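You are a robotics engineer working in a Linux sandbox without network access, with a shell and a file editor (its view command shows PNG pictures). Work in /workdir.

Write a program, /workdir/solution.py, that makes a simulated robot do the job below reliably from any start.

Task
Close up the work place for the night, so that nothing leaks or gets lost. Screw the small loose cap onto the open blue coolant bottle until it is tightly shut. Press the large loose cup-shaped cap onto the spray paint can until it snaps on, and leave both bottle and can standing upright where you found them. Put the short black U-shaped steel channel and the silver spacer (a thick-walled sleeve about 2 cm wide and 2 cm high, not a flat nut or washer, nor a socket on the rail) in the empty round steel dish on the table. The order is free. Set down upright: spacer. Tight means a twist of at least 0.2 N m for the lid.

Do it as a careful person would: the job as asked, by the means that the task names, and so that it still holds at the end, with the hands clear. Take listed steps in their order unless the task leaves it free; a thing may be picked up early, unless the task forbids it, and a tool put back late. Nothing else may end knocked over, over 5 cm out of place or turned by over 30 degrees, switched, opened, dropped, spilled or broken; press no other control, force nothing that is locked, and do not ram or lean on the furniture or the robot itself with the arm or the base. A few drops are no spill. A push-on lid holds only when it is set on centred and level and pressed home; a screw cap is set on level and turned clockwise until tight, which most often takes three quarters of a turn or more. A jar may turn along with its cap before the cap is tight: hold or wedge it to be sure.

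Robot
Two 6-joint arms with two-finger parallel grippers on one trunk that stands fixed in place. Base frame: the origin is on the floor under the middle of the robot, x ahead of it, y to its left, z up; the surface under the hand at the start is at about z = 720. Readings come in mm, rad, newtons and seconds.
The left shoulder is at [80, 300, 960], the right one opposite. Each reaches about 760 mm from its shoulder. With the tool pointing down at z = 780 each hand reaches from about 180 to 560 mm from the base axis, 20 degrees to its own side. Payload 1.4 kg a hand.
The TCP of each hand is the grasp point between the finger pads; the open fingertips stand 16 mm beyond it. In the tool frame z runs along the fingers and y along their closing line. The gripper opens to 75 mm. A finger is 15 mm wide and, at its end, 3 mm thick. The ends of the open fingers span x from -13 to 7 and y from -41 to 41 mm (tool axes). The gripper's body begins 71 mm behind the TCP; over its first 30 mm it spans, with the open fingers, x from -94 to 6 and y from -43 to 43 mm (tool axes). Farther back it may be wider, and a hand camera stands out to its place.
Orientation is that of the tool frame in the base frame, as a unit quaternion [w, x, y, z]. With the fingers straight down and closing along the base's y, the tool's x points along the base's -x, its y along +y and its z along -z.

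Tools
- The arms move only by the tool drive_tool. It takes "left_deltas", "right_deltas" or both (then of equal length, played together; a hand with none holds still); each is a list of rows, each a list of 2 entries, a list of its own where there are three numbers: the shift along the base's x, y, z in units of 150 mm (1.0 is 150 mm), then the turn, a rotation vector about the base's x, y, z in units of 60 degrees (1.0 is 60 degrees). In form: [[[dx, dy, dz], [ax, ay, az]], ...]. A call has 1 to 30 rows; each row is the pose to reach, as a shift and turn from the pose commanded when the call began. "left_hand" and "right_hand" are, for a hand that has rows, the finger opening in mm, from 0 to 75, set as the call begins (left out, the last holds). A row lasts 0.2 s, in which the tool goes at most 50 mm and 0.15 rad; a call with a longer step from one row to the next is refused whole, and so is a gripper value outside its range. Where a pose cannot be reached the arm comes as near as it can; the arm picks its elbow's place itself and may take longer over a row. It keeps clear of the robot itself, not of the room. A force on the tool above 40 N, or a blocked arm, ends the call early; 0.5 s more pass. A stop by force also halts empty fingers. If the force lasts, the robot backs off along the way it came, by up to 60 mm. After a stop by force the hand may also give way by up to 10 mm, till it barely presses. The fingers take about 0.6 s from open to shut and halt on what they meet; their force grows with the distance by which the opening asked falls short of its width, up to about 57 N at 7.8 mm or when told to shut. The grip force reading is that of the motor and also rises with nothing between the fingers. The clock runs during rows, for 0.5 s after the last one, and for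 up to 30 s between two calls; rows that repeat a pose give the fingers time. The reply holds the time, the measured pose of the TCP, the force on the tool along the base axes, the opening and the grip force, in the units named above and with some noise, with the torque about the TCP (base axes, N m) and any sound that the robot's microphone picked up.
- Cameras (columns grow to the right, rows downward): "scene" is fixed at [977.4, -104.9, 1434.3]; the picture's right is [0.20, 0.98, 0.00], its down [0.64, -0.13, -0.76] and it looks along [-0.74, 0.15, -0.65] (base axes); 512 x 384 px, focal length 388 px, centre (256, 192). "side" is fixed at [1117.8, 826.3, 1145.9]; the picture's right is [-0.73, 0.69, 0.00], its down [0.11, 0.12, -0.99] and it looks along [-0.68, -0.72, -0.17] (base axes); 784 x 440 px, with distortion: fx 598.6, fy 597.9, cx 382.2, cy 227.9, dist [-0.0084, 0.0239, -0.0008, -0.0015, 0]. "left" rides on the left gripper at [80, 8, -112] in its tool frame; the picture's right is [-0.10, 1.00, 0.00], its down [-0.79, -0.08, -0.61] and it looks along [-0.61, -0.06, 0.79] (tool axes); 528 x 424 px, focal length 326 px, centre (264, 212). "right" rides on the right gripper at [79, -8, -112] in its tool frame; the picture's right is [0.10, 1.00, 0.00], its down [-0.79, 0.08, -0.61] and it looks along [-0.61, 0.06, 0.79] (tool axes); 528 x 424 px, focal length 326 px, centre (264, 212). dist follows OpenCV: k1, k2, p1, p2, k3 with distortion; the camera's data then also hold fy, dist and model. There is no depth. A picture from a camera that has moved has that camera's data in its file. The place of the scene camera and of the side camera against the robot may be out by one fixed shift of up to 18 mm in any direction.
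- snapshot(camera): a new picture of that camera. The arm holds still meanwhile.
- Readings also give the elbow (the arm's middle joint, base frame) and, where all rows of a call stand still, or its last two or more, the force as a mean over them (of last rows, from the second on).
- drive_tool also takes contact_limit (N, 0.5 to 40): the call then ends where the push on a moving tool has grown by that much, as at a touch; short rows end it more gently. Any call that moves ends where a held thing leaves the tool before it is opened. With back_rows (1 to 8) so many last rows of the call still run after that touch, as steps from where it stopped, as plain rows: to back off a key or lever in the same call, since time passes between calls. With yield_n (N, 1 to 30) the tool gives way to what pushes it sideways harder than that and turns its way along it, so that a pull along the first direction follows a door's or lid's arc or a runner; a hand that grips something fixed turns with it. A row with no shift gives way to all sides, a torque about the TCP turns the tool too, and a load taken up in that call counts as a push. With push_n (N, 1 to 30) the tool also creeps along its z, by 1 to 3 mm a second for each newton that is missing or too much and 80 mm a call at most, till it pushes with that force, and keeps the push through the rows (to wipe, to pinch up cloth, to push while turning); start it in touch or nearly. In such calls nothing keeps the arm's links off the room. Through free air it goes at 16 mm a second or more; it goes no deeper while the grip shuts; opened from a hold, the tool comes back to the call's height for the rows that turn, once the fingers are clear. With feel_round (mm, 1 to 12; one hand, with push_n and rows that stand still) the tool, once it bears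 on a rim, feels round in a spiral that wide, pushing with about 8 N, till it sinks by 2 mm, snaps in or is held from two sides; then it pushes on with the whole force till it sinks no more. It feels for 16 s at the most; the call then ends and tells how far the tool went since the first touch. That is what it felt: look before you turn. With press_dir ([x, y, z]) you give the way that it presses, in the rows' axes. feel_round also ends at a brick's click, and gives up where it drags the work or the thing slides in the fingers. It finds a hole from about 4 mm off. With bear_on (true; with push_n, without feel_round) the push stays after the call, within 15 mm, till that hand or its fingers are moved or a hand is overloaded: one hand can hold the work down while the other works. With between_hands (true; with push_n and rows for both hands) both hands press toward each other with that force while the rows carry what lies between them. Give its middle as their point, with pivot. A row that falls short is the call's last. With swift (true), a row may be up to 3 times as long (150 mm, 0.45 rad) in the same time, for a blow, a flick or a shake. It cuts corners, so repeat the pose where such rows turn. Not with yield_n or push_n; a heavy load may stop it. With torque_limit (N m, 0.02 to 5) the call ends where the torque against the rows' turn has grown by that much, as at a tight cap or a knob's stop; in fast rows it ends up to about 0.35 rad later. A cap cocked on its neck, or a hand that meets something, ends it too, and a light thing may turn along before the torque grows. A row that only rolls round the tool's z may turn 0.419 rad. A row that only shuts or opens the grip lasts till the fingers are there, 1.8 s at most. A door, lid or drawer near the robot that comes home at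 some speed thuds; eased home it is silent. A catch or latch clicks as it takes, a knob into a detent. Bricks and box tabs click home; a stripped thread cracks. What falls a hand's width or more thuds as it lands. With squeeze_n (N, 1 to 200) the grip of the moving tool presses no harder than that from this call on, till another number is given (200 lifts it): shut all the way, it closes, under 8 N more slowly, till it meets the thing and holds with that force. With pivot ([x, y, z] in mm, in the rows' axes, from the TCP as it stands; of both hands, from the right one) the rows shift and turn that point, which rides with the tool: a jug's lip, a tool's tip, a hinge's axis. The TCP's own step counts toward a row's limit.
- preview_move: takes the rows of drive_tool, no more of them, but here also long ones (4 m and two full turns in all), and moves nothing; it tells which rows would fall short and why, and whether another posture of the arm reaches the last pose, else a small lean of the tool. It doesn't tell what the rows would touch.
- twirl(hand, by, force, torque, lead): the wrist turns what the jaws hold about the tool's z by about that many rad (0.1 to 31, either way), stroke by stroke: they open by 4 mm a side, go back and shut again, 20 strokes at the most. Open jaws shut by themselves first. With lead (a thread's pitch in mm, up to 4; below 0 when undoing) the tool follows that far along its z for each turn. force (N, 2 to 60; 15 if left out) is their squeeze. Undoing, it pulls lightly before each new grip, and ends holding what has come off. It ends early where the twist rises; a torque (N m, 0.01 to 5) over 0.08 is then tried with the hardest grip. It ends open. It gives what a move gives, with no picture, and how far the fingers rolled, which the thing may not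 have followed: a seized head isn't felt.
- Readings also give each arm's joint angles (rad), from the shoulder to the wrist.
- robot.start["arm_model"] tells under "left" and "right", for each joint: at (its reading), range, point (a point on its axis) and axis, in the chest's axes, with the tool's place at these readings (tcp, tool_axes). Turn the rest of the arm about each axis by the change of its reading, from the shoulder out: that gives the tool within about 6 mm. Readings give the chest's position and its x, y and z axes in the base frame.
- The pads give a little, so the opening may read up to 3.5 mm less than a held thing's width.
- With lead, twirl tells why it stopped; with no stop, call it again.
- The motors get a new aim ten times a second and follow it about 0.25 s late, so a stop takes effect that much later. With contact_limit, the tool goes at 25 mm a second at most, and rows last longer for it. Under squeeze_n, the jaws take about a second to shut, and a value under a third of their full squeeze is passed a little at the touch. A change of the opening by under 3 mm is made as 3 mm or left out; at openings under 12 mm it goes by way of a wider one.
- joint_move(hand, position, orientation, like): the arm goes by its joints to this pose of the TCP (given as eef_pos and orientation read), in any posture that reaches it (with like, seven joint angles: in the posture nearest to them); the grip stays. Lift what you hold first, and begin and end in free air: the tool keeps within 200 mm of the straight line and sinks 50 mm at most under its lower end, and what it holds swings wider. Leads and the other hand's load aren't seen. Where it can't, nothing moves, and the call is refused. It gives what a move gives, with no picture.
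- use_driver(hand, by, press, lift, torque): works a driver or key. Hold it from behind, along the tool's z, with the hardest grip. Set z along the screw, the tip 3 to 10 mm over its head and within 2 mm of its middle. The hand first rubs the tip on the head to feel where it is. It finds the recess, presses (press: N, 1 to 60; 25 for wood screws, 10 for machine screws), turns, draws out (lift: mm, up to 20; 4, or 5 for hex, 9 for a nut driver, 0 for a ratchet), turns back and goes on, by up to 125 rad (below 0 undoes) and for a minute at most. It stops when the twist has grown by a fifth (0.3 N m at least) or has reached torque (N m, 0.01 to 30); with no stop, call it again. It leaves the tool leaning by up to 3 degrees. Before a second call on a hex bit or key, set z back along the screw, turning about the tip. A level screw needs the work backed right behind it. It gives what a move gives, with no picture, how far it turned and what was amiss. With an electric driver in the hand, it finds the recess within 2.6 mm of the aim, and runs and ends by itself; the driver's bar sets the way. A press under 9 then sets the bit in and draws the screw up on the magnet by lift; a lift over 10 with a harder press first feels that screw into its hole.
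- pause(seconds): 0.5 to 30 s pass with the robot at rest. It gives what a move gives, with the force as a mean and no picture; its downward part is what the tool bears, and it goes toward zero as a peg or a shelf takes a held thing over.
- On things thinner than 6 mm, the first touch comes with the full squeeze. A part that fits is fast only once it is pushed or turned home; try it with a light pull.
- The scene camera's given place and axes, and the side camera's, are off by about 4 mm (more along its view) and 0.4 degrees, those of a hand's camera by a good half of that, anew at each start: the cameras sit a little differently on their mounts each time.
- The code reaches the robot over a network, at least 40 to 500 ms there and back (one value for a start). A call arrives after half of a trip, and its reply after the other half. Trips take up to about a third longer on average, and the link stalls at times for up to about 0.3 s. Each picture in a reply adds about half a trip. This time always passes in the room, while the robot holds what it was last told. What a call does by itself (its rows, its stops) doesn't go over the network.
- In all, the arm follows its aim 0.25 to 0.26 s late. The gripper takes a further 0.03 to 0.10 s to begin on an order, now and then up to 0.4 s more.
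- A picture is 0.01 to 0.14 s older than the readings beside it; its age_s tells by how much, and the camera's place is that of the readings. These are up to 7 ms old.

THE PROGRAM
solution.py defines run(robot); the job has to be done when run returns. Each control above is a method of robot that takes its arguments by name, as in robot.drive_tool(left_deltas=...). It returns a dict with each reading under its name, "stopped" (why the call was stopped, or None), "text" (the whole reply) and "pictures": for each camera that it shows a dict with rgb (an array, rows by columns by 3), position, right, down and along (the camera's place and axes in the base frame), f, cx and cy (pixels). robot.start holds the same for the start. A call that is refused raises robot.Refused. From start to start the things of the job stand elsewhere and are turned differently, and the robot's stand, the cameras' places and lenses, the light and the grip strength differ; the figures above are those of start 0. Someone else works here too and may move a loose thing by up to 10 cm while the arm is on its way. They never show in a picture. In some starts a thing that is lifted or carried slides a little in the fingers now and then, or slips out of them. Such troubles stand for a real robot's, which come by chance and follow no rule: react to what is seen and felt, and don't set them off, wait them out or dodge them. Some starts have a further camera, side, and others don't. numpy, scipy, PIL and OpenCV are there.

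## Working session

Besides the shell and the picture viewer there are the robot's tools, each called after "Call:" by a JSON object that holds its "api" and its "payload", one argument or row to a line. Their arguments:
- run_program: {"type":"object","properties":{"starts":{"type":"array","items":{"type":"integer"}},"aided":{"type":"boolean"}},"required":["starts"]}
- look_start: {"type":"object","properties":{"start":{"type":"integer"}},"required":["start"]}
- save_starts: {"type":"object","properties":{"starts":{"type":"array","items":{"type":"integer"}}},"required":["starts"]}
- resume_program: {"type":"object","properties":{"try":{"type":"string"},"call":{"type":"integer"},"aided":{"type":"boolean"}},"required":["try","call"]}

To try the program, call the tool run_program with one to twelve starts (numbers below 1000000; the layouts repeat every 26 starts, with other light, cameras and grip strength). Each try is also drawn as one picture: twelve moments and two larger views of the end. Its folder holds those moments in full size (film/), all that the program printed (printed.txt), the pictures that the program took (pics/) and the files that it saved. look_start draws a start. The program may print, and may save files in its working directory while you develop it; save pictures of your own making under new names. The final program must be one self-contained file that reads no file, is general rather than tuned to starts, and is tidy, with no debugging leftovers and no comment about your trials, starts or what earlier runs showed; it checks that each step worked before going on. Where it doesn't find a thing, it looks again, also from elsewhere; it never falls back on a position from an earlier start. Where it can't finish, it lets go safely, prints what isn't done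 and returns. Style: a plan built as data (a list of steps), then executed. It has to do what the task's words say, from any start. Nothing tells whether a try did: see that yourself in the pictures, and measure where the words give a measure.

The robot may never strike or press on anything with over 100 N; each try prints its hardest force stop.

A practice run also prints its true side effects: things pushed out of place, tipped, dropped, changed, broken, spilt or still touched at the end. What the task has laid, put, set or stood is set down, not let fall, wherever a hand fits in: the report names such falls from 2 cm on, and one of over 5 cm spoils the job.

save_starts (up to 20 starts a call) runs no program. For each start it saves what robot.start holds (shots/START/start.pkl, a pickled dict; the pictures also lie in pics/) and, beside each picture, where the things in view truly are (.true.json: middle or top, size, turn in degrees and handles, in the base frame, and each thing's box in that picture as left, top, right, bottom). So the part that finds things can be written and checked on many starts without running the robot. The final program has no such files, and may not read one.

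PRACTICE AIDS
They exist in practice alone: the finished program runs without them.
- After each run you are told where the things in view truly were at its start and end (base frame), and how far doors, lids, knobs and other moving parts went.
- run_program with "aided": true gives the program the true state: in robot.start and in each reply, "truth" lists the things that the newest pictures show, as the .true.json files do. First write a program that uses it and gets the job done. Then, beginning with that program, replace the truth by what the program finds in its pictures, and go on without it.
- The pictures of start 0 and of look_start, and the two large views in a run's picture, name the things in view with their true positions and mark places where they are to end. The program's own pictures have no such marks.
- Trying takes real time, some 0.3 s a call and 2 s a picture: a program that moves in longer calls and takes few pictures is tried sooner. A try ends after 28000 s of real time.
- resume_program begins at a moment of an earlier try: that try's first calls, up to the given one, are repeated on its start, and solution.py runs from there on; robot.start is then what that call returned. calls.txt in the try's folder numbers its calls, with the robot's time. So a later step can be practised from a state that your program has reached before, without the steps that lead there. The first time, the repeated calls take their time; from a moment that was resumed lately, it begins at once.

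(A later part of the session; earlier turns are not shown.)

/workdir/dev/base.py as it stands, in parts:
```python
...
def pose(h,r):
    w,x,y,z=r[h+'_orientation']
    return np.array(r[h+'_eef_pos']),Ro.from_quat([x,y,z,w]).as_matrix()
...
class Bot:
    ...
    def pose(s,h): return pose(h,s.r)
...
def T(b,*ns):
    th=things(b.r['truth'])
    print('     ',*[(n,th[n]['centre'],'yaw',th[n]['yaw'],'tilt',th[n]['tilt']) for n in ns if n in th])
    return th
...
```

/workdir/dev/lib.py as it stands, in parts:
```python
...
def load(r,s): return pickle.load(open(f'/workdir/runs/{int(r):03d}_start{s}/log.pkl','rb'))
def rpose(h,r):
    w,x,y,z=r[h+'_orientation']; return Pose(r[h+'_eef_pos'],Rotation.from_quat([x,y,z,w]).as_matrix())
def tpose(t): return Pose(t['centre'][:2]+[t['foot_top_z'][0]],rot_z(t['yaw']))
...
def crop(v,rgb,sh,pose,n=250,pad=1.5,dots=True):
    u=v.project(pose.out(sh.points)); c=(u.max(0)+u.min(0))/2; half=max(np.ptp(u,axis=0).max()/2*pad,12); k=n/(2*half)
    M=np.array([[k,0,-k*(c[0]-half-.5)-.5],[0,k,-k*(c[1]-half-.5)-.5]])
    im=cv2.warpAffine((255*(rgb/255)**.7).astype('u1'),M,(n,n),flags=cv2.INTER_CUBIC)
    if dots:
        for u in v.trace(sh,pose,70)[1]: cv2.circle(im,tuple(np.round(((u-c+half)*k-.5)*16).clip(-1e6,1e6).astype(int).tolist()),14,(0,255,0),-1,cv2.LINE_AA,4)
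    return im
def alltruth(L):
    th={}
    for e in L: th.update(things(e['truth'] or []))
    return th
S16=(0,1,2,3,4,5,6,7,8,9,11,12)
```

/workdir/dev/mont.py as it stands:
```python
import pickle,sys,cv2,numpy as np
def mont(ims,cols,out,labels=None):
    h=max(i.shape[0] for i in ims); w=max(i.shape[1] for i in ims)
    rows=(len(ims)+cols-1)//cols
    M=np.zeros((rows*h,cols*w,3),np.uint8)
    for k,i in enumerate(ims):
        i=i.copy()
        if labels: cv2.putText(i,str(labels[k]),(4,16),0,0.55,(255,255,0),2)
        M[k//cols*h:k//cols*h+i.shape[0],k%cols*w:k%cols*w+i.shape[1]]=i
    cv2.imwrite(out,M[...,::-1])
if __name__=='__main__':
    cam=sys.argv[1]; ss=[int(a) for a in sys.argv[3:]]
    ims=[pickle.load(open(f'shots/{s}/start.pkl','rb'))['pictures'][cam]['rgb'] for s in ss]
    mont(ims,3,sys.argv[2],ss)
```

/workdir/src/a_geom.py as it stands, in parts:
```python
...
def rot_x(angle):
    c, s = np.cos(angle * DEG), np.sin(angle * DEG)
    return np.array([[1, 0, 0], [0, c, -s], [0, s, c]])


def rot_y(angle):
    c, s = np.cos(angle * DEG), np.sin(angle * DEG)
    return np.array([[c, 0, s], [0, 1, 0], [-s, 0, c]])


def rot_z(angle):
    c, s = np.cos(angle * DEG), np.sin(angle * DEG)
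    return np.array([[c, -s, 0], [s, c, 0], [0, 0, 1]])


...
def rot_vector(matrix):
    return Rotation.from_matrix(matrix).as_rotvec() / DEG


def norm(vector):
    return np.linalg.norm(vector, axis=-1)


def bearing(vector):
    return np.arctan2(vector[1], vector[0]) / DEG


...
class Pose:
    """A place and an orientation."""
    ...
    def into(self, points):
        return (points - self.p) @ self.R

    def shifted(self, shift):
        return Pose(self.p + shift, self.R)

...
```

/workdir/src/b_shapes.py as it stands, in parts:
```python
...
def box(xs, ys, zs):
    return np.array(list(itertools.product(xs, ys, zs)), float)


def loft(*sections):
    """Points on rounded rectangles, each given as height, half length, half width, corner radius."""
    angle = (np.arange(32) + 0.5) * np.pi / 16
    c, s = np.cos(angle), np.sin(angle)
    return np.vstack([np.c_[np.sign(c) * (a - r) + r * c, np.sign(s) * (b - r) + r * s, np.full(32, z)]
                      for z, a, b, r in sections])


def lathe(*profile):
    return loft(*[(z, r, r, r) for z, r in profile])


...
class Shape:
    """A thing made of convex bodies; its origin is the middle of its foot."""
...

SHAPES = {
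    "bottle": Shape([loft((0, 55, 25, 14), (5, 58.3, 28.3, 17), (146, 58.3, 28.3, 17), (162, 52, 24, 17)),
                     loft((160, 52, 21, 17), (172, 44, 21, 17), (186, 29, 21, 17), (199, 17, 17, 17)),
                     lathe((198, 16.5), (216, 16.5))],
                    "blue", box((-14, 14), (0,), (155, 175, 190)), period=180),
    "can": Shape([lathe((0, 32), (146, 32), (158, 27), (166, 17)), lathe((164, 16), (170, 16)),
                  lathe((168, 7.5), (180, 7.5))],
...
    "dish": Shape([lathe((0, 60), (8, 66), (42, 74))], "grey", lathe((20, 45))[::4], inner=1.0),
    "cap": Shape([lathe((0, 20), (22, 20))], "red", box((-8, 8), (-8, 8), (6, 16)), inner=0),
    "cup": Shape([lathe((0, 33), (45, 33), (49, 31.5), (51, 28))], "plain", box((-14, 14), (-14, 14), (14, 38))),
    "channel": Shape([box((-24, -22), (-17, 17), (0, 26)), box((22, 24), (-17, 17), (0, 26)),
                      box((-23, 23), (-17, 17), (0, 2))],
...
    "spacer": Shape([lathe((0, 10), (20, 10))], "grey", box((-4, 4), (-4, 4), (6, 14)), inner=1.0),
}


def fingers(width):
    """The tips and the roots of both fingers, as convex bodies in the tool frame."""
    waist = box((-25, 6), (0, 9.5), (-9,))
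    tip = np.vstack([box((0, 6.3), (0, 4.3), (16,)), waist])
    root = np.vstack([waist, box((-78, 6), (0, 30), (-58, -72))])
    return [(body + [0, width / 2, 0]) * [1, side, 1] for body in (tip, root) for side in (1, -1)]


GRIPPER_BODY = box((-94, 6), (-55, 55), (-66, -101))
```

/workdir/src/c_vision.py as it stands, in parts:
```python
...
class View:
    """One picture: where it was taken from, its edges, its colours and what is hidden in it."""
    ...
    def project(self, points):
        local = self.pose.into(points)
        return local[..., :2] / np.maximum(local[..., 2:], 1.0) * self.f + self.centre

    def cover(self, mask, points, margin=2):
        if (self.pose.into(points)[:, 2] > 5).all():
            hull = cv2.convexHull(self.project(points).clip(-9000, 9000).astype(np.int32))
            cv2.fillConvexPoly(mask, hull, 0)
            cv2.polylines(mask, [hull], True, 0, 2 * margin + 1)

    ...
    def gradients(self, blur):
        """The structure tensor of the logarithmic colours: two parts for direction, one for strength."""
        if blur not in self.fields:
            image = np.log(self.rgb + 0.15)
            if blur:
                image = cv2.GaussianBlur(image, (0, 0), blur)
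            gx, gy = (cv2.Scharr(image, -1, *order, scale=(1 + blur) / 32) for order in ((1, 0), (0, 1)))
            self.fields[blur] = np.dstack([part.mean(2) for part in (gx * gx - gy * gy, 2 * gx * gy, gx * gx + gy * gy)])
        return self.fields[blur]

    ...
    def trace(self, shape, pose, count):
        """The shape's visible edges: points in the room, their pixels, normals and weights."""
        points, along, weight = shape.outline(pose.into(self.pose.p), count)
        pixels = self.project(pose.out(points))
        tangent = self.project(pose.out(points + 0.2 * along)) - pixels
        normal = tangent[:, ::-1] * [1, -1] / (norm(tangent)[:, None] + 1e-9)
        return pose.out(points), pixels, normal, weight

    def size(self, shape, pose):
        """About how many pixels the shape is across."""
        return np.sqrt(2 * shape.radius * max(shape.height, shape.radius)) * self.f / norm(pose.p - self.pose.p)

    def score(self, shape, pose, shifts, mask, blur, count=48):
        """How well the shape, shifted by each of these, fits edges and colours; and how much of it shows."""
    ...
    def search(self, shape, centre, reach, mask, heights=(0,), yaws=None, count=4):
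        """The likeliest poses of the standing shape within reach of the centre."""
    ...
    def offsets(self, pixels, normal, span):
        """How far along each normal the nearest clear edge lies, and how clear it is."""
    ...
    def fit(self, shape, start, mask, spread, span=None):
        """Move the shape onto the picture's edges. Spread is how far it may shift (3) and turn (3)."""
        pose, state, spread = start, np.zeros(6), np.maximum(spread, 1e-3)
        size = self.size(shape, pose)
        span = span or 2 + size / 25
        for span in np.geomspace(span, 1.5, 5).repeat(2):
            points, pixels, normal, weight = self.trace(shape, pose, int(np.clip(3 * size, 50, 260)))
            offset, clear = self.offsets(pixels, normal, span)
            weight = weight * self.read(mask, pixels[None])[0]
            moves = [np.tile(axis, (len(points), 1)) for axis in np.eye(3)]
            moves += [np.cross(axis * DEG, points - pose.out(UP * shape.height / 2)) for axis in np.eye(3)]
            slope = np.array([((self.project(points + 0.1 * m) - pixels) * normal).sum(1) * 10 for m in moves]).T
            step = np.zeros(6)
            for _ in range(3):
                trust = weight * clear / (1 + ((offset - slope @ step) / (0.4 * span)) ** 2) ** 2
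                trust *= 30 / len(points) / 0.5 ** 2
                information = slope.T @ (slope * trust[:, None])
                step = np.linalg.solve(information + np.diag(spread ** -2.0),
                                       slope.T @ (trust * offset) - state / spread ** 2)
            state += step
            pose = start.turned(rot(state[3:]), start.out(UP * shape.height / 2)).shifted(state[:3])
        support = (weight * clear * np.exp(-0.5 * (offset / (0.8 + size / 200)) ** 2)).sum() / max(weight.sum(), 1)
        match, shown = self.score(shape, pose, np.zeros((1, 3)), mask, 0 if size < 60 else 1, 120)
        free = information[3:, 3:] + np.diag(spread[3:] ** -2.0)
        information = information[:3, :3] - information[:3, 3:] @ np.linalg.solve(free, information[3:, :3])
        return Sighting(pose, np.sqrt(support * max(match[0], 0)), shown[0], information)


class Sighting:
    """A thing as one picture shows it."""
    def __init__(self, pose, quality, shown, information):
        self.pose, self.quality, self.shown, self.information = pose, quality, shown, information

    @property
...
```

View /workdir/v/a.png

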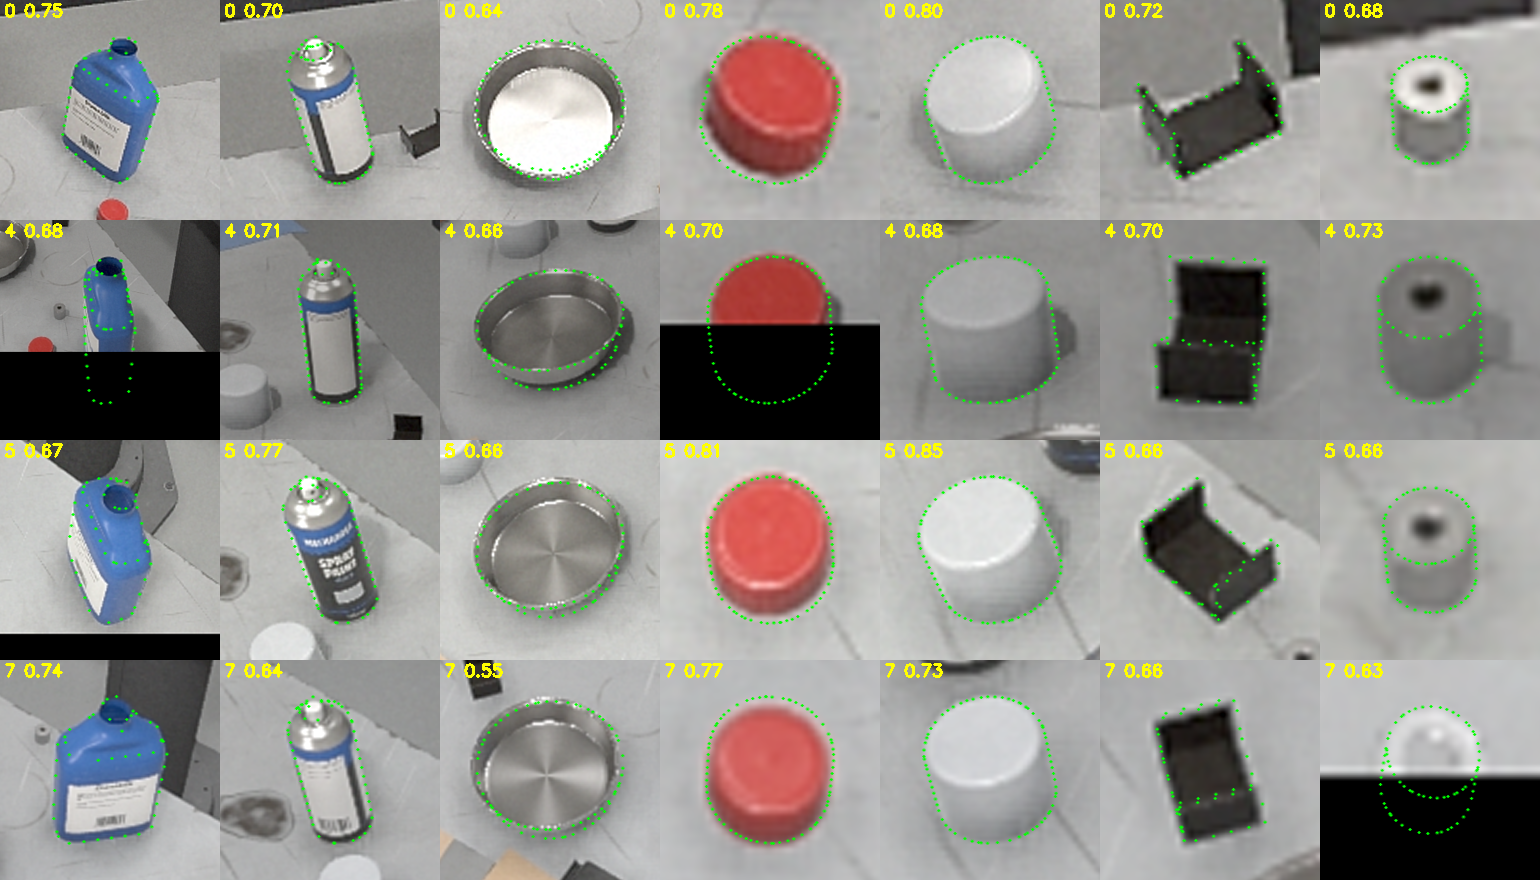

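```bash
cd /workdir; python - <<'EOF'
s=open('src/c_vision.py').read()
s=s.replace('''        """The structure tensor of the logarithmic colours: two parts for direction, one for strength."""
        if blur not in self.fields:
            image = np.log(self.rgb + 0.15)
            if blur:
                image = cv2.GaussianBlur(image, (0, 0), blur)
            gx, gy = (cv2.Scharr(image, -1, *order, scale=(1 + blur) / 32) for order in ((1, 0), (0, 1)))
''','''        """The colours' structure tensor against the local brightness: two parts for direction, one for strength."""
        if blur not in self.fields:
            image = cv2.GaussianBlur(self.rgb, (0, 0), blur) if blur else self.rgb
            light = cv2.GaussianBlur(self.rgb.mean(2), (0, 0), 6)[..., None] + 0.15
            gx, gy = (cv2.Scharr(image, -1, *order, scale=(1 + blur) / 32) / light for order in ((1, 0), (0, 1)))
''')
i=s.index("        free = information[3:, 3:]"); j=s.index("        return Sighting(")
s=s[:i]+s[j:]
s=s.replace("        self.pose, self.quality, self.shown, self.information = pose, quality, shown, information\n","        self.pose, self.quality, self.shown = pose, quality, shown\n        self.information = information    # about the shift and the turn of its middle\n")
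open('src/c_vision.py','w').write(s)
s=open('src/b_shapes.py').read()
i=s.index('    "bottle": Shape('); j=s.index('                     lathe((198')
s=s[:i]+'''    "bottle": Shape([loft((0, 55, 25, 14), (5, 58.3, 28.3, 17), (146, 58.3, 28.3, 17), (162, 52, 25, 17),
                          (172, 44, 23, 17), (186, 29, 20.5, 17), (199, 17, 16.5, 16.5)),
'''+s[j:]
s=s.replace('Shape([lathe((0, 10), (20, 10))], "grey"','Shape([lathe((0, 10), (20, 10)), lathe((20, 3.3), (20.1, 3.3))],\n                    "grey"')
open('src/b_shapes.py','w').write(s)
EOF
cat > src/d_kin.py <<'EOF'
# ---------------------------------------------------------------- arm geometry

DOWN = np.diag([-1.0, 1.0, -1.0])
WRIST_TO_TCP = np.array([44.0, 0.0, 166.3])
UPPER_ARM, FOREARM, FOREARM_BEND = 264.0, np.hypot(245, 60), np.arctan2(60, 245) / DEG
JOINT_LOW = np.array([-140, -85, 6, -85, -84, -114])
JOINT_HIGH = np.array([140, 115, 170, 83, 84, 114])
JOINT_STIFFNESS = np.array([80, 80, 80, 10, 10, 10])     # N m / rad
JOINT_PLAY = np.array([0.4, 1.1, -1.0, 0.7, 0.5, 0.45])  # how far friction lets each joint stop short


def aim(heading, tilt):
    """The tool's orientation: pointing down, then tilted outward along the heading."""
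    return rot_z(heading) @ rot_y(-tilt) @ DOWN


def arm_base(hand):
    return np.array([60.0, 300.0 * SIDE[hand], 960.0])


def skeleton(hand, q):
    """Shoulder, elbow, the two wrist joints, and the tool's pose at these joint angles."""
    swing = Pose(arm_base(hand), rot_z(q[0]))
    pitch = rot_y(q[1] + q[2] + q[3] - 180)
    shoulder = np.array([20.0, 0, 0])
    elbow = shoulder + rot_y(q[1]) @ UP * UPPER_ARM
    knuckle = elbow + rot_y(q[1] + q[2] - FOREARM_BEND) @ UP * FOREARM
    joints = swing.out(np.array([shoulder, elbow, knuckle, knuckle - 74 * pitch @ UP]))
    R = swing.R @ pitch @ rot_x(q[4]) @ rot_z(q[5]) @ DOWN
    return joints, Pose(joints[3] + R @ WRIST_TO_TCP, R)


def forward(hand, q):
    return skeleton(hand, q)[1]


def inverse(hand, pose):
    """The joint angles for this pose; out of reach, those of the stretched arm."""
    wrist = pose.p - pose.R @ WRIST_TO_TCP - arm_base(hand)
    swing = bearing(wrist)
    M = rot_z(-swing) @ pose.R @ DOWN
    pitch = np.arctan2(M[0, 2], M[2, 2])
    x, z = norm(wrist[:2]) - 20 + 74 * np.sin(pitch), wrist[2] + 74 * np.cos(pitch)
    span = np.clip(np.hypot(x, z), 60, UPPER_ARM + FOREARM - 0.01)
    lift = np.arctan2(x, z) - np.arccos((UPPER_ARM ** 2 + span ** 2 - FOREARM ** 2) / (2 * UPPER_ARM * span))
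    bend = np.arccos((span ** 2 - UPPER_ARM ** 2 - FOREARM ** 2) / (2 * UPPER_ARM * FOREARM)) + FOREARM_BEND * DEG
    return np.array([swing * DEG, lift, bend, pitch + np.pi - lift - bend,
                     -np.arcsin(np.clip(M[1, 2], -1, 1)), np.arctan2(M[1, 0], M[1, 1])]) / DEG


def joint_room(q):
    """Degrees left to the nearest joint limit or to the stretched arm."""
    return min((q - JOINT_LOW).min(), (JOINT_HIGH - q).min(), (q[2] - FOREARM_BEND - 18) / 2)


def as_it_is(hand, read, error):
    """The tool's true pose for a read one; the error is a turn in the wrist's axes and a shift."""
    q = inverse(hand, read)
    wrist = rot_z(q[0]) @ rot_y(q[1] + q[2] + q[3] - 180)
    return Pose(read.p + error[3:], rot(wrist @ error[:3]) @ read.R)


def as_it_reads(hand, true, error):
    read = true
    for _ in range(2):
        guess = as_it_is(hand, read, error)
        read = Pose(true.p - error[3:], read.R @ guess.R.T @ true.R)
    return read


EOF
cat > src/e_calib.py <<'EOF'
# ---------------------------------------------------------------- calibration

def fingertip_shift(view, tool, width):
    """Where the fingertips show against where they should, in the tool's axes; None if they do not show well."""
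    tips = Shape(fingers(width)[:2], "dark", box((2,), (-width / 2 - 4, width / 2 + 4), (0, 6)), inner=0)
    mask = np.zeros_like(view.open)
    for pixel in view.project(tool.out(box((3,), (-width / 2, width / 2), (16,)))):
        cv2.circle(mask, tuple(pixel.astype(int).tolist()), 30, 1, -1)
    line = np.arange(-7, 7.1, 1.0)
    shifts = box(line, line, (0,)) @ view.pose.R.T
    start = tool.shifted(shifts[view.score(tips, tool, shifts, np.ones_like(mask), 1, 120)[0].argmax()])
    seen = view.fit(tips, start, mask, [4, 4, 4, 0, 0, 0], span=4)
    return tool.into(seen.pose.p) if seen.quality > 0.6 else None


def adjust(shots, places):
    """Find the cameras' errors and the things' places that best explain all sightings together.

    A shot is a camera's name, the tool's read pose (for the fixed camera, its own), the camera's pose on it,
    the camera pose at which its sightings were fitted, and those sightings.
    """
    cameras, names = sorted({shot[0] for shot in shots}), sorted(places)
    spread = [[0.4] * 3 + [11] * 3 if camera == "scene" else [4] * 3 + [4] * 3 for camera in cameras]
    spread += [[0.01] * 6 if shot[0] == "scene" else [0.4] * 3 + [2] * 3 for shot in shots]
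    spread = np.ravel(spread)
    scales = []
    for shot in shots:
        for name, seen in shot[4].items():
            ray = seen.pose.p - shot[3].p
            doubt = np.linalg.inv(seen.information + 1e-4 * np.eye(6))[:5, :5] + np.diag([0.7] * 3 + [1.5] * 2)
            doubt[:3, :3] += np.outer(ray, ray) * 0.015 ** 2
            scales.append(np.linalg.cholesky(np.linalg.inv(doubt)).T)

    def misfit(x):
        errors, spots = x[:len(spread)].reshape(-1, 6), x[len(spread):].reshape(-1, 2)
        rows, scale = [x[:len(spread)] / spread], iter(scales)
        for own, (camera, read, mount, used, sightings) in zip(errors[len(cameras):], shots):
            error = errors[cameras.index(camera)] + own
            true = Pose(read.p + error[3:], rot(error[:3]) @ read.R) if camera == "scene" else \
                as_it_is(camera, read, error)
            warp = used @ (true @ mount).inverse()
            for name, seen in sightings.items():
                half = UP * SHAPES[name].height / 2
                shift = warp.out(np.r_[spots[names.index(name)], TABLE] + half) - seen.pose.out(half)
                lean = (warp.R - seen.pose.R)[:2, 2] / DEG
                row = next(scale) @ np.r_[shift, -lean[1], lean[0]]
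                rows.append(row * np.sqrt(np.log1p(row @ row / 16) * 16 / (row @ row + 1e-9)))
        return np.concatenate(rows)

    start = np.r_[np.zeros(len(spread)), np.ravel([places[name].p[:2] for name in names])]
    x = least_squares(misfit, start, x_scale=np.r_[spread, np.full(2 * len(names), 5.0)], max_nfev=25, ftol=1e-4).x
    spots = x[len(spread):].reshape(-1, 2)
    return (dict(zip(cameras, x[:len(spread)].reshape(-1, 6))),
            {name: Pose(np.r_[spot, TABLE], places[name].R) for name, spot in zip(names, spots)})


EOF
cat > dev/cal.py <<'EOF'
import sys; sys.path.insert(0,'/workdir/dev')
from lib import *
def mkviews(L):
    vs=[]
    for e in L:
        v=View(e['pic']); v.cam=e['cam']; v.raw=e['pic']['rgb']
        if v.cam in SIDE:
            v.read_=rpose(v.cam,e['r']); v.w=e['r'][v.cam+'_width']; v.mount=v.read_.inverse()@v.pose
        else: v.read_=v.pose; v.mount=Pose([0,0,0])
        vs.append(v)
    return vs
def mask_for(v,name,places):
    m=v.open.copy()
    for n in ('bottle','can'):
        if n!=name and n in places and norm(places[n].p-v.pose.p)<norm(places[name].p-v.pose.p):
            for so in SHAPES[n].solids: v.cover(m,places[n].out(so.points))
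    return m
def camfit(v,places):
    "joint edge fit of the camera pose to things at true places"
    for span in (5,4,3,2.5,2,2,1.5,1.5):
        A=[];B=[];W=[];rec=[]
        for n,P in places.items():
            sh=SHAPES[n]
            if v.pose.into(P.p)[2]<30: continue
            X,u,nn,w=v.trace(sh,P,int(np.clip(3*v.size(sh,P),40,200))); o,c=v.offsets(u,nn,span); w=w*v.read(mask_for(v,n,places),u[None])[0]
            mv=[np.tile(a,(len(X),1)) for a in np.eye(3)]+[np.cross(a*DEG,X-v.pose.p) for a in np.eye(3)]
            A.append(np.array([((v.project(X+.1*m)-u)*nn).sum(1)*10 for m in mv]).T); B.append(o); W.append(w*c/(1+(o/(.4*span))**2)**2)
            rec.append((n,P.into(X),o*v.pose.into(X)[:,2]/v.f,w*c,nn,u))
        A=np.vstack(A);B=np.concatenate(B);W=np.concatenate(W)
        d=np.linalg.solve(A.T@(A*W[:,None])+np.diag([.01]*3+[.1]*3),A.T@(W*B))
        v.pose=Pose(v.pose.p-d[:3],rot(-d[3:])@v.pose.R)
    return rec
def calibrate(vs,verbose=False):
    for h in SIDE:
        hs=[v for v in vs if v.cam==h]; sh=[fingertip_shift(v,v.read_,v.w) for v in hs]
        if verbose: print(h,*sh)
        sh=np.median([x for x in sh if x is not None] or [np.zeros(3)],0)
        for v in hs:
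            v.mount=v.mount.shifted(-sh); v.pose=v.read_@v.mount
            for b in fingers(v.w)+[GRIPPER_BODY]: v.cover(v.open,v.read_.out(b),3)
    sc=vs[0]; places={}
    for n in ('bottle','can','dish','cap','cup','channel'):
        sh=SHAPES[n]; c=sc.search(sh,np.array([480,0,TABLE]),420,sc.open,count=6)
        fs=[sc.fit(sh,q,sc.open,[20,20,5,0,0,15 if sh.period else 0]) for q in c]
        fs=[f for f in fs if f.merit>.52 and 280<f.pose.p[0]<730]
        if fs: places[n]=Pose(np.r_[max(fs,key=lambda f:f.merit).pose.p[:2],TABLE],max(fs,key=lambda f:f.merit).pose.R)
    for rnd in range(2):
        shots=[]
        for v in vs:
            ss={}
            for n,P in places.items():
                sh=SHAPES[n]; m=mask_for(v,n,places); wide=rnd==0 and v.cam!='scene'
                c=v.search(sh,P.p,85 if wide else 22,m,heights=(-25,0,25) if wide else (0,),yaws=[P.yaw],count=3 if wide else 1)
                fs=[v.fit(sh,q,m,[30,30,30,4,4,8 if sh.period else 0]) for q in c]
                fs=[f for f in fs if f.quality>.55 and f.shown>.6]
                if fs: ss[n]=max(fs,key=lambda f:f.merit)
            shots.append((v.cam,v.read_,v.mount,v.pose,ss))
        err,places=adjust(shots,places)
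        for v in vs:
            e=err[v.cam]; v.pose=(Pose(v.read_.p+e[3:],rot(e[:3])@v.read_.R) if v.cam=='scene' else as_it_is(v.cam,v.read_,e))@v.mount
        if verbose: print([len(s[4]) for s in shots],err['left'],err['right'])
    return err,places
if __name__=='__main__':
    allv={}
    for s in S16:
        t0=time.time(); L=load(16,s); th=alltruth(L); vs=mkviews(L); err,pl=calibrate(vs,s<2); t1=time.time()-t0
        tp={n:tpose(th[n]) for n in SHAPES}
        print(s,'L',err['left'],'R',err['right'],'poserr',np.array([norm(pl[n].p-tp[n].p) for n in pl]).max().round(1),len(pl),'t',round(t1),end=' rot err:')
        for v in vs:
            P0=v.pose; camfit(v,tp)
            if v.cam!='scene': print('',rot_vector(v.pose.R@P0.R.T)[:2].round(1),end='')
        print(); allv[s]=[v.pose for v in vs],[v.open for v in vs]
    pickle.dump({s:([(p.p,p.R) for p in a],b) for s,(a,b) in allv.items()},open('/workdir/dev/true16.pkl','wb'))
EOF
python dev/cal.py | sed 's/  */ /g; s/\[ /[/g'
```

```text
left [-0.4 -1.1 0.8] [1.1 -1.1 0.5] [0.6 -1.2 1.4]
right [-2.3 0.2 -4.3] [-2.1 0.1 -4.3] [-2.2 0.1 -4.1]
[6, 2, 4, 4, 1, 5, 2] [-1.7 0.6 4.3 1.4 1.2 5.8] [2.7 -3.7 -2.6 -1.7 -0.2 7.4]
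[6, 2, 4, 4, 1, 4, 2] [-2. 0.2 3.9 1.3 1.8 4.5] [3. -4. -2.2 -1.4 -1.2 5.7]
0 L [-2. 0.2 3.9 1.3 1.8 4.5] R [3. -4. -2.2 -1.4 -1.2 5.7] poserr 5.2 6 t 4 rot err: [0.7 -0.4] [-0.3 -0. ] [0.6 0.1] [-0.5 1.9] [-0.4 0.4] [-1.2 2.2]
left [-2.9 -1.2 1.8] [-3.2 -1.2 1.7] [-2.9 -1.2 1.4]
right [-1.3 2.3 -4.8] [-1.1 2.9 -4.7] [-1. 2.7 -4.5]
[6, 1, 3, 2, 2, 5, 2] [3.4 -0.8 -0.8 1.3 4.3 7.2] [-1.7 3.3 2.2 -2.2 -5.6 7. ]
[6, 1, 3, 3, 2, 5, 2] [3.6 -0.6 -0.8 0.7 2.9 7.5] [-1.6 3.4 2.6 -0.8 -4. 3.7]
1 L [3.6 -0.6 -0.8 0.7 2.9 7.5] R [-1.6 3.4 2.6 -0.8 -4. 3.7] poserr 7.1 6 t 4 rot err: [-0.4 -0.2] [-0.4 0.2] [-0.9 0.2] [-0.4 0.2] [-0.2 0.4] [0. 0.5]
2 L [2.1 -1.4 -1.8 1.4 1.3 7.4] R [2.9 -3. 3.7 0.4 -2.4 5.2] poserr 4.7 6 t 4 rot err: [0.4 -0.3] [-0.5 0.6] [0.5 -0. ] [1.3 -0.6] [-0.4 0.1] [-1.1 1.8]
3 L [0. 0. 1.3 1.1 3.1 8.6] R [0.3 -1.4 -0.2 -1.6 -2.8 6.7] poserr 8.4 6 t 4 rot err: [-0. 0.6] [-0.5 0. ] [0.9 -1.2] [0.8 -0. ] [-0.3 0.7] [-0.3 0.2]
4 L [-3.1 2.9 2.7 1.1 3.5 3.5] R [-0.8 -0.3 2.1 -1.1 -3.7 2.9] poserr 18.5 6 t 4 rot err: [-0.8 0.7] [-0.2 -0.2] [0. -0.3] [0.4 -0.3] [-0.9 0.7] [0.1 1.2]
5 L [-0.6 1.1 0.9 -2.1 3.6 6. ] R [1.4 2.2 -2.4 0.7 -4.5 4.5] poserr 5.8 6 t 4 rot err: [0.1 0.2] [-0. 0.3] [0.5 -0.5] [0.2 0.6] [-0. 0.7] [0.4 1.2]
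6 L [1.8 3.8 -0.1 -1. 3.9 4.1] R [2.1 -0.2 -1.6 -0.3 -2.9 5.9] poserr 5.8 6 t 4 rot err: [-0.2 -0.7] [-0.2 0.2] [0.2 0.7] [0.2 0. ] [0.4 -0.4] [-0.5 0.4]
7 L [-0.5 -3.7 -1.1 -1.7 -0.8 8.6] R [-0.9 -4.1 2.2 1.9 0.5 4.5] poserr 6.1 6 t 4 rot err: [-0.2 0.3] [-0.4 0.9] [0.4 -0.1] [0.2 0.8] [-1. -0.2] [-0.3 1.5]
8 L [3.6 -0. -4.2 0.8 2.4 7.6] R [-0. -2.7 3.9 -2.2 -3.4 3.6] poserr 7.2 6 t 4 rot err: [0. -0.2] [-0.1 0.3] [0.7 -0.2] [-0.6 0.5] [-0.8 0.2] [-0.1 0.6]
9 L [1.1 -3.1 -3.5 0.1 2.7 6.4] R [2.1 0.2 -2.4 -1.9 -3.2 4.6] poserr 3.8 6 t 4 rot err: [0.1 0.8] [-0.1 0.2] [0.9 0.7] [-0. 0.6] [-0.3 -0.1] [-0.7 0.7]
11 L [-2.2 2.5 1.4 0.7 2.5 5.6] R [0.8 -1.2 -2.1 -1. -2.9 5.1] poserr 6.9 6 t 4 rot err: [0.1 0. ] [0.2 0.9] [0.2 0.4] [-0.1 0.4] [-1. -1.1] [0.1 0.6]
12 L [0.1 -0.2 -0.2 -0.3 4.5 9.3] R [-1.6 2. 3. -0.8 -5.3 3.6] poserr 5.5 6 t 4 rot err: [0.3 -0.4] [-0.5 0.6] [0.3 -0.5] [0.2 -0.3] [-0.5 -0.1] [0.1 0.5]
```

```bash
cd /workdir; cat > /tmp/c.py <<'EOF'
import sys; sys.path.insert(0,'/workdir/dev')
from cal import *
T=pickle.load(open('dev/true16.pkl','rb')); R={n:[] for n in SHAPES}; crops={n:[] for n in SHAPES}
for s in S16:
    L=load(16,s); th=alltruth(L); vs=mkviews(L); tp={n:tpose(th[n]) for n in SHAPES}
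    for v,P,o in zip(vs,*T[s]):
        v.pose=Pose(*P); v.open=o; rec=camfit(v,tp)
        if sum(r[3].mean()>.4 for r in rec)<4: continue
        for n,X,o,w,nn,u in rec:
            if w.mean()<.4: continue
            sh=SHAPES[n]; o,c=v.offsets(u,nn,3); o=o*v.pose.into(tp[n].out(X))[:,2]/v.f
            out=np.sign(((u-v.project(tp[n].out(UP*sh.height/2)))*nn).sum(1))
            upc=(nn*out[:,None]*(v.project(tp[n].out(X+UP))-u)).sum(1)*v.pose.into(tp[n].out(X))[:,2]/v.f
            R[n].append(np.c_[X[:,2],norm(X[:,:2]),o*out,w,upc])
            crops[n].append((v.size(sh,tp[n])*w.mean(),crop(v,v.raw,sh,tp[n],300,1.2)))
for n in R:
    r=np.vstack(R[n]); r=r[r[:,3]>.4]; H=SHAPES[n].height; line=n+': '
    zs=np.unique(np.r_[0,SHAPES[n].points[:,2].round()]); key=np.array([np.searchsorted(zs,z-.3)*2+(abs(zs-z).min()<.3) for z in r[:,0]])
    for k in np.unique(key):
        for nm,m in (('dn',r[:,4]<-.3),('sd',abs(r[:,4])<=.3),('up',r[:,4]>.3)):
            q=r[(key==k)&m]
            if len(q)>120: line+=f'z{np.median(q[:,0]):.0f}r{np.median(q[:,1]):.0f}{nm} {np.median(q[:,2]):+.1f}; '
    print(line)
mont([c[1] for n in ('bottle','can','dish') for c in sorted(crops[n],key=lambda c:-c[0])[:10:2]],5,'v/a.png')
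EOF
python /tmp/c.py
```

```text
bottle: z0r35dn -0.6; z5r47dn -0.2; z5r58sd -0.8; z74r60sd -0.4; z146r53sd +0.2; z154r55up +0.9; z179r35up -0.2; z208r16sd -0.1; z216r16up -0.8; 
can: z0r32dn -1.4; z0r32sd +0.2; z74r32sd -0.3; z146r32sd -0.1; z152r30up -0.2; z158r27up -0.3; z170r16sd +0.0; z170r16up -0.4; z180r7up +0.0; 
dish: z0r60dn +0.9; z8r66dn -3.0; z28r71sd -1.2; z42r74dn +0.5; z42r74sd +0.1; z42r74up +0.1; 
cap: z0r20dn -1.0; z0r20sd -0.7; z11r20sd -0.7; z22r20sd -1.1; z22r20up -1.3; 
cup: z0r33dn +0.0; z0r33sd -0.5; z23r33sd -1.5; z45r33sd -1.8; z49r31up +0.1; 
channel: z0r24dn -0.6; z0r24sd -0.4; z2r21dn +0.3; z2r21sd -0.2; z2r19up -0.1; z15r28sd -0.4; z26r24dn +0.0; z26r25sd +0.4; z26r25up -0.0; 
spacer: z0r10dn -0.3; z9r10sd -0.0; z20r10dn -0.3; z20r10sd -0.4; z20r10up +0.0; 
```

View /workdir/v/a.png

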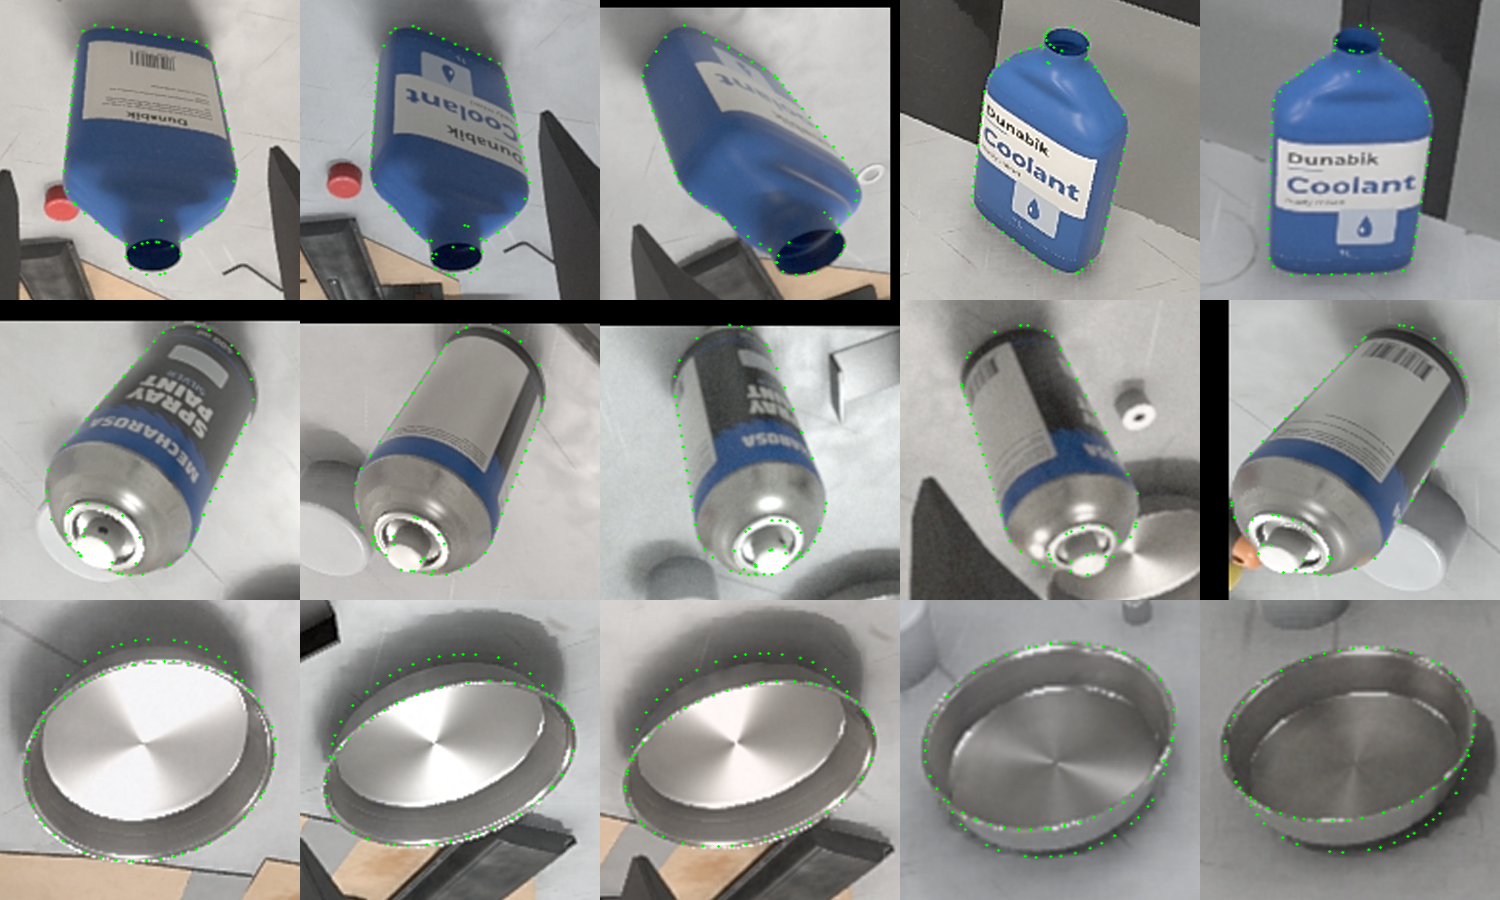

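```bash
cd /workdir; python - <<'EOF'
s=open('src/b_shapes.py').read()
i=s.index('SHAPES = {'); j=s.index('def fingers')
s=s[:i]+'''SHAPES = {
    "bottle": Shape([loft((0, 54.5, 24.5, 14), (5, 57.7, 27.7, 17), (146, 58.3, 28.3, 17), (162, 53.3, 26, 17),
                          (172, 44, 23, 17), (186, 29, 20.5, 17), (199, 17, 16.5, 16.5)),
                     lathe((198, 16.4), (215, 16.4))],
                    "blue", box((-14, 14), (0,), (155, 175, 190)), period=180),
    "can": Shape([lathe((2, 31.8), (146, 31.8)), lathe((146, 31.7), (158, 26.8), (166, 17)),
                  lathe((164, 16), (169.5, 16)), lathe((168, 7.5), (180, 7.5))],
                 "blue", lathe((139, 32))[::2], share=0.3),
    "dish": Shape([lathe((0, 58.5), (42, 74.2))], "grey", lathe((20, 45))[::4], inner=1.0),
    "cap": Shape([lathe((0, 19.3), (20, 19.3), (21.5, 17.8))], "red", box((-8, 8), (-8, 8), (6, 16)), inner=0),
    "cup": Shape([lathe((0, 32.6), (45, 31.2), (49, 30.3), (51, 27.5))],
                 "plain", box((-14, 14), (-14, 14), (14, 38))),
    "channel": Shape([box((-24, -22), (-17, 17), (0, 26)), box((22, 24), (-17, 17), (0, 26)),
                      box((-23, 23), (-17, 17), (0, 2))],
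                     "dark", box((-23, 23), (-9, 9), (8, 18)), share=0.5, period=180),
    "spacer": Shape([lathe((0, 9.9), (20, 9.9)), lathe((20, 3.3), (20.1, 3.3))],
                    "grey", box((-4, 4), (-4, 4), (6, 14)), inner=1.0),
}


'''+s[j:]
open('src/b_shapes.py','w').write(s)
EOF
python dev/cal.py >/dev/null; python /tmp/c.py; cat > /tmp/d.py <<'EOF'
import sys; sys.path.insert(0,'/workdir/dev')
from cal import *
T=pickle.load(open('dev/true16.pkl','rb')); E=[]
for s in S16:
    L=load(16,s); vs=mkviews(L); err,pl=calibrate(vs); row=[]
    for v,P in list(zip(vs,T[s][0]))[1:]:
        tool=Pose(*P)@v.mount.inverse(); q=inverse(v.cam,v.read_); W=rot_z(q[0])@rot_y(q[1]+q[2]+q[3]-180)
        e=np.r_[W.T@rot_vector(tool.R@v.read_.R.T),tool.p-v.read_.p]
        row.append(np.r_[e,e-err[v.cam]])
    E.append(row)
E=np.array(E)
for k,n in enumerate(['LA','RA','LB','LC','RB','RC']): print(n,np.median(E[:,k,:6],0),'| vs calib',np.median(E[:,k,6:],0),E[:,k,6:].std(0))
EOF
python /tmp/d.py
```

```text
bottle: z0r35dn -0.2; z5r49dn -0.3; z5r54sd -0.6; z72r59sd -0.3; z146r57sd -0.1; z162r53up -0.4; z179r35up -0.5; z208r16sd -0.1; z215r16up -0.5; 
can: z2r32dn -0.1; z75r32sd -0.1; z146r32dn -0.2; z146r32sd +0.0; z146r32up +0.1; z158r27up -1.2; z170r16up -0.1; z180r7up -1.8; 
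dish: z0r58dn -2.0; z22r67dn -0.5; z42r74dn +0.9; z42r74sd +0.1; z42r74up -0.1; 
cap: z0r19dn -0.2; z0r19sd +0.0; z10r19sd -0.1; z20r19sd -0.2; z20r19up -0.0; z22r18up -0.2; 
cup: z0r32dn +0.5; z0r32sd -0.2; z22r32sd -0.7; z45r31sd -0.8; z49r30up +0.5; 
channel: z0r24dn -0.6; z0r24sd -0.5; z2r20dn +0.4; z2r21sd -0.3; z2r20up -0.1; z15r28sd -0.4; z26r24dn +0.3; z26r25sd +0.2; z26r25up -0.2; 
spacer: z0r10dn -0.3; z9r10sd +0.0; z20r10dn -0.1; z20r10sd -0.4; z20r10up -0.1; 
LA [ 0.2 -0.   0.1  1.4 -0.7  6.6] | vs calib [ 0.2 -0.   0.2  0.5 -2.2  2. ] [0.4 0.5 0.3 2.3 3.6 3. ]
RA [ 0.9 -0.3  0.5  0.5  0.4  2.6] | vs calib [-0.2  0.1 -0.3  1.2  1.4 -0.6] [0.4 0.4 0.2 2.5 2.1 2.4]
LB [ 0.3  0.3  0.1  2.6 -0.8  2.5] | vs calib [ 0.3  0.1  0.2  1.9 -2.5 -1.2] [0.8 0.3 0.4 3.6 3.3 1.7]
LC [-0.2  0.5 -0.6  2.2  0.4  3.3] | vs calib [-0.2  0.2 -0.1  0.7 -1.  -0.9] [0.4 0.7 0.5 3.  0.9 2.3]
RB [ 0.2 -0.2  0.5 -1.6  1.7  2.7] | vs calib [-0.4  0.3 -0.3  0.1  3.4 -1. ] [0.3 0.3 0.3 2.  2.6 3.1]
RC [0.7 0.2 0.5 2.7 0.3 2. ] | vs calib [-0.1  0.4 -0.1  3.4  1.7 -1. ] [0.6 0.5 0.2 2.8 2.4 2.7]
```

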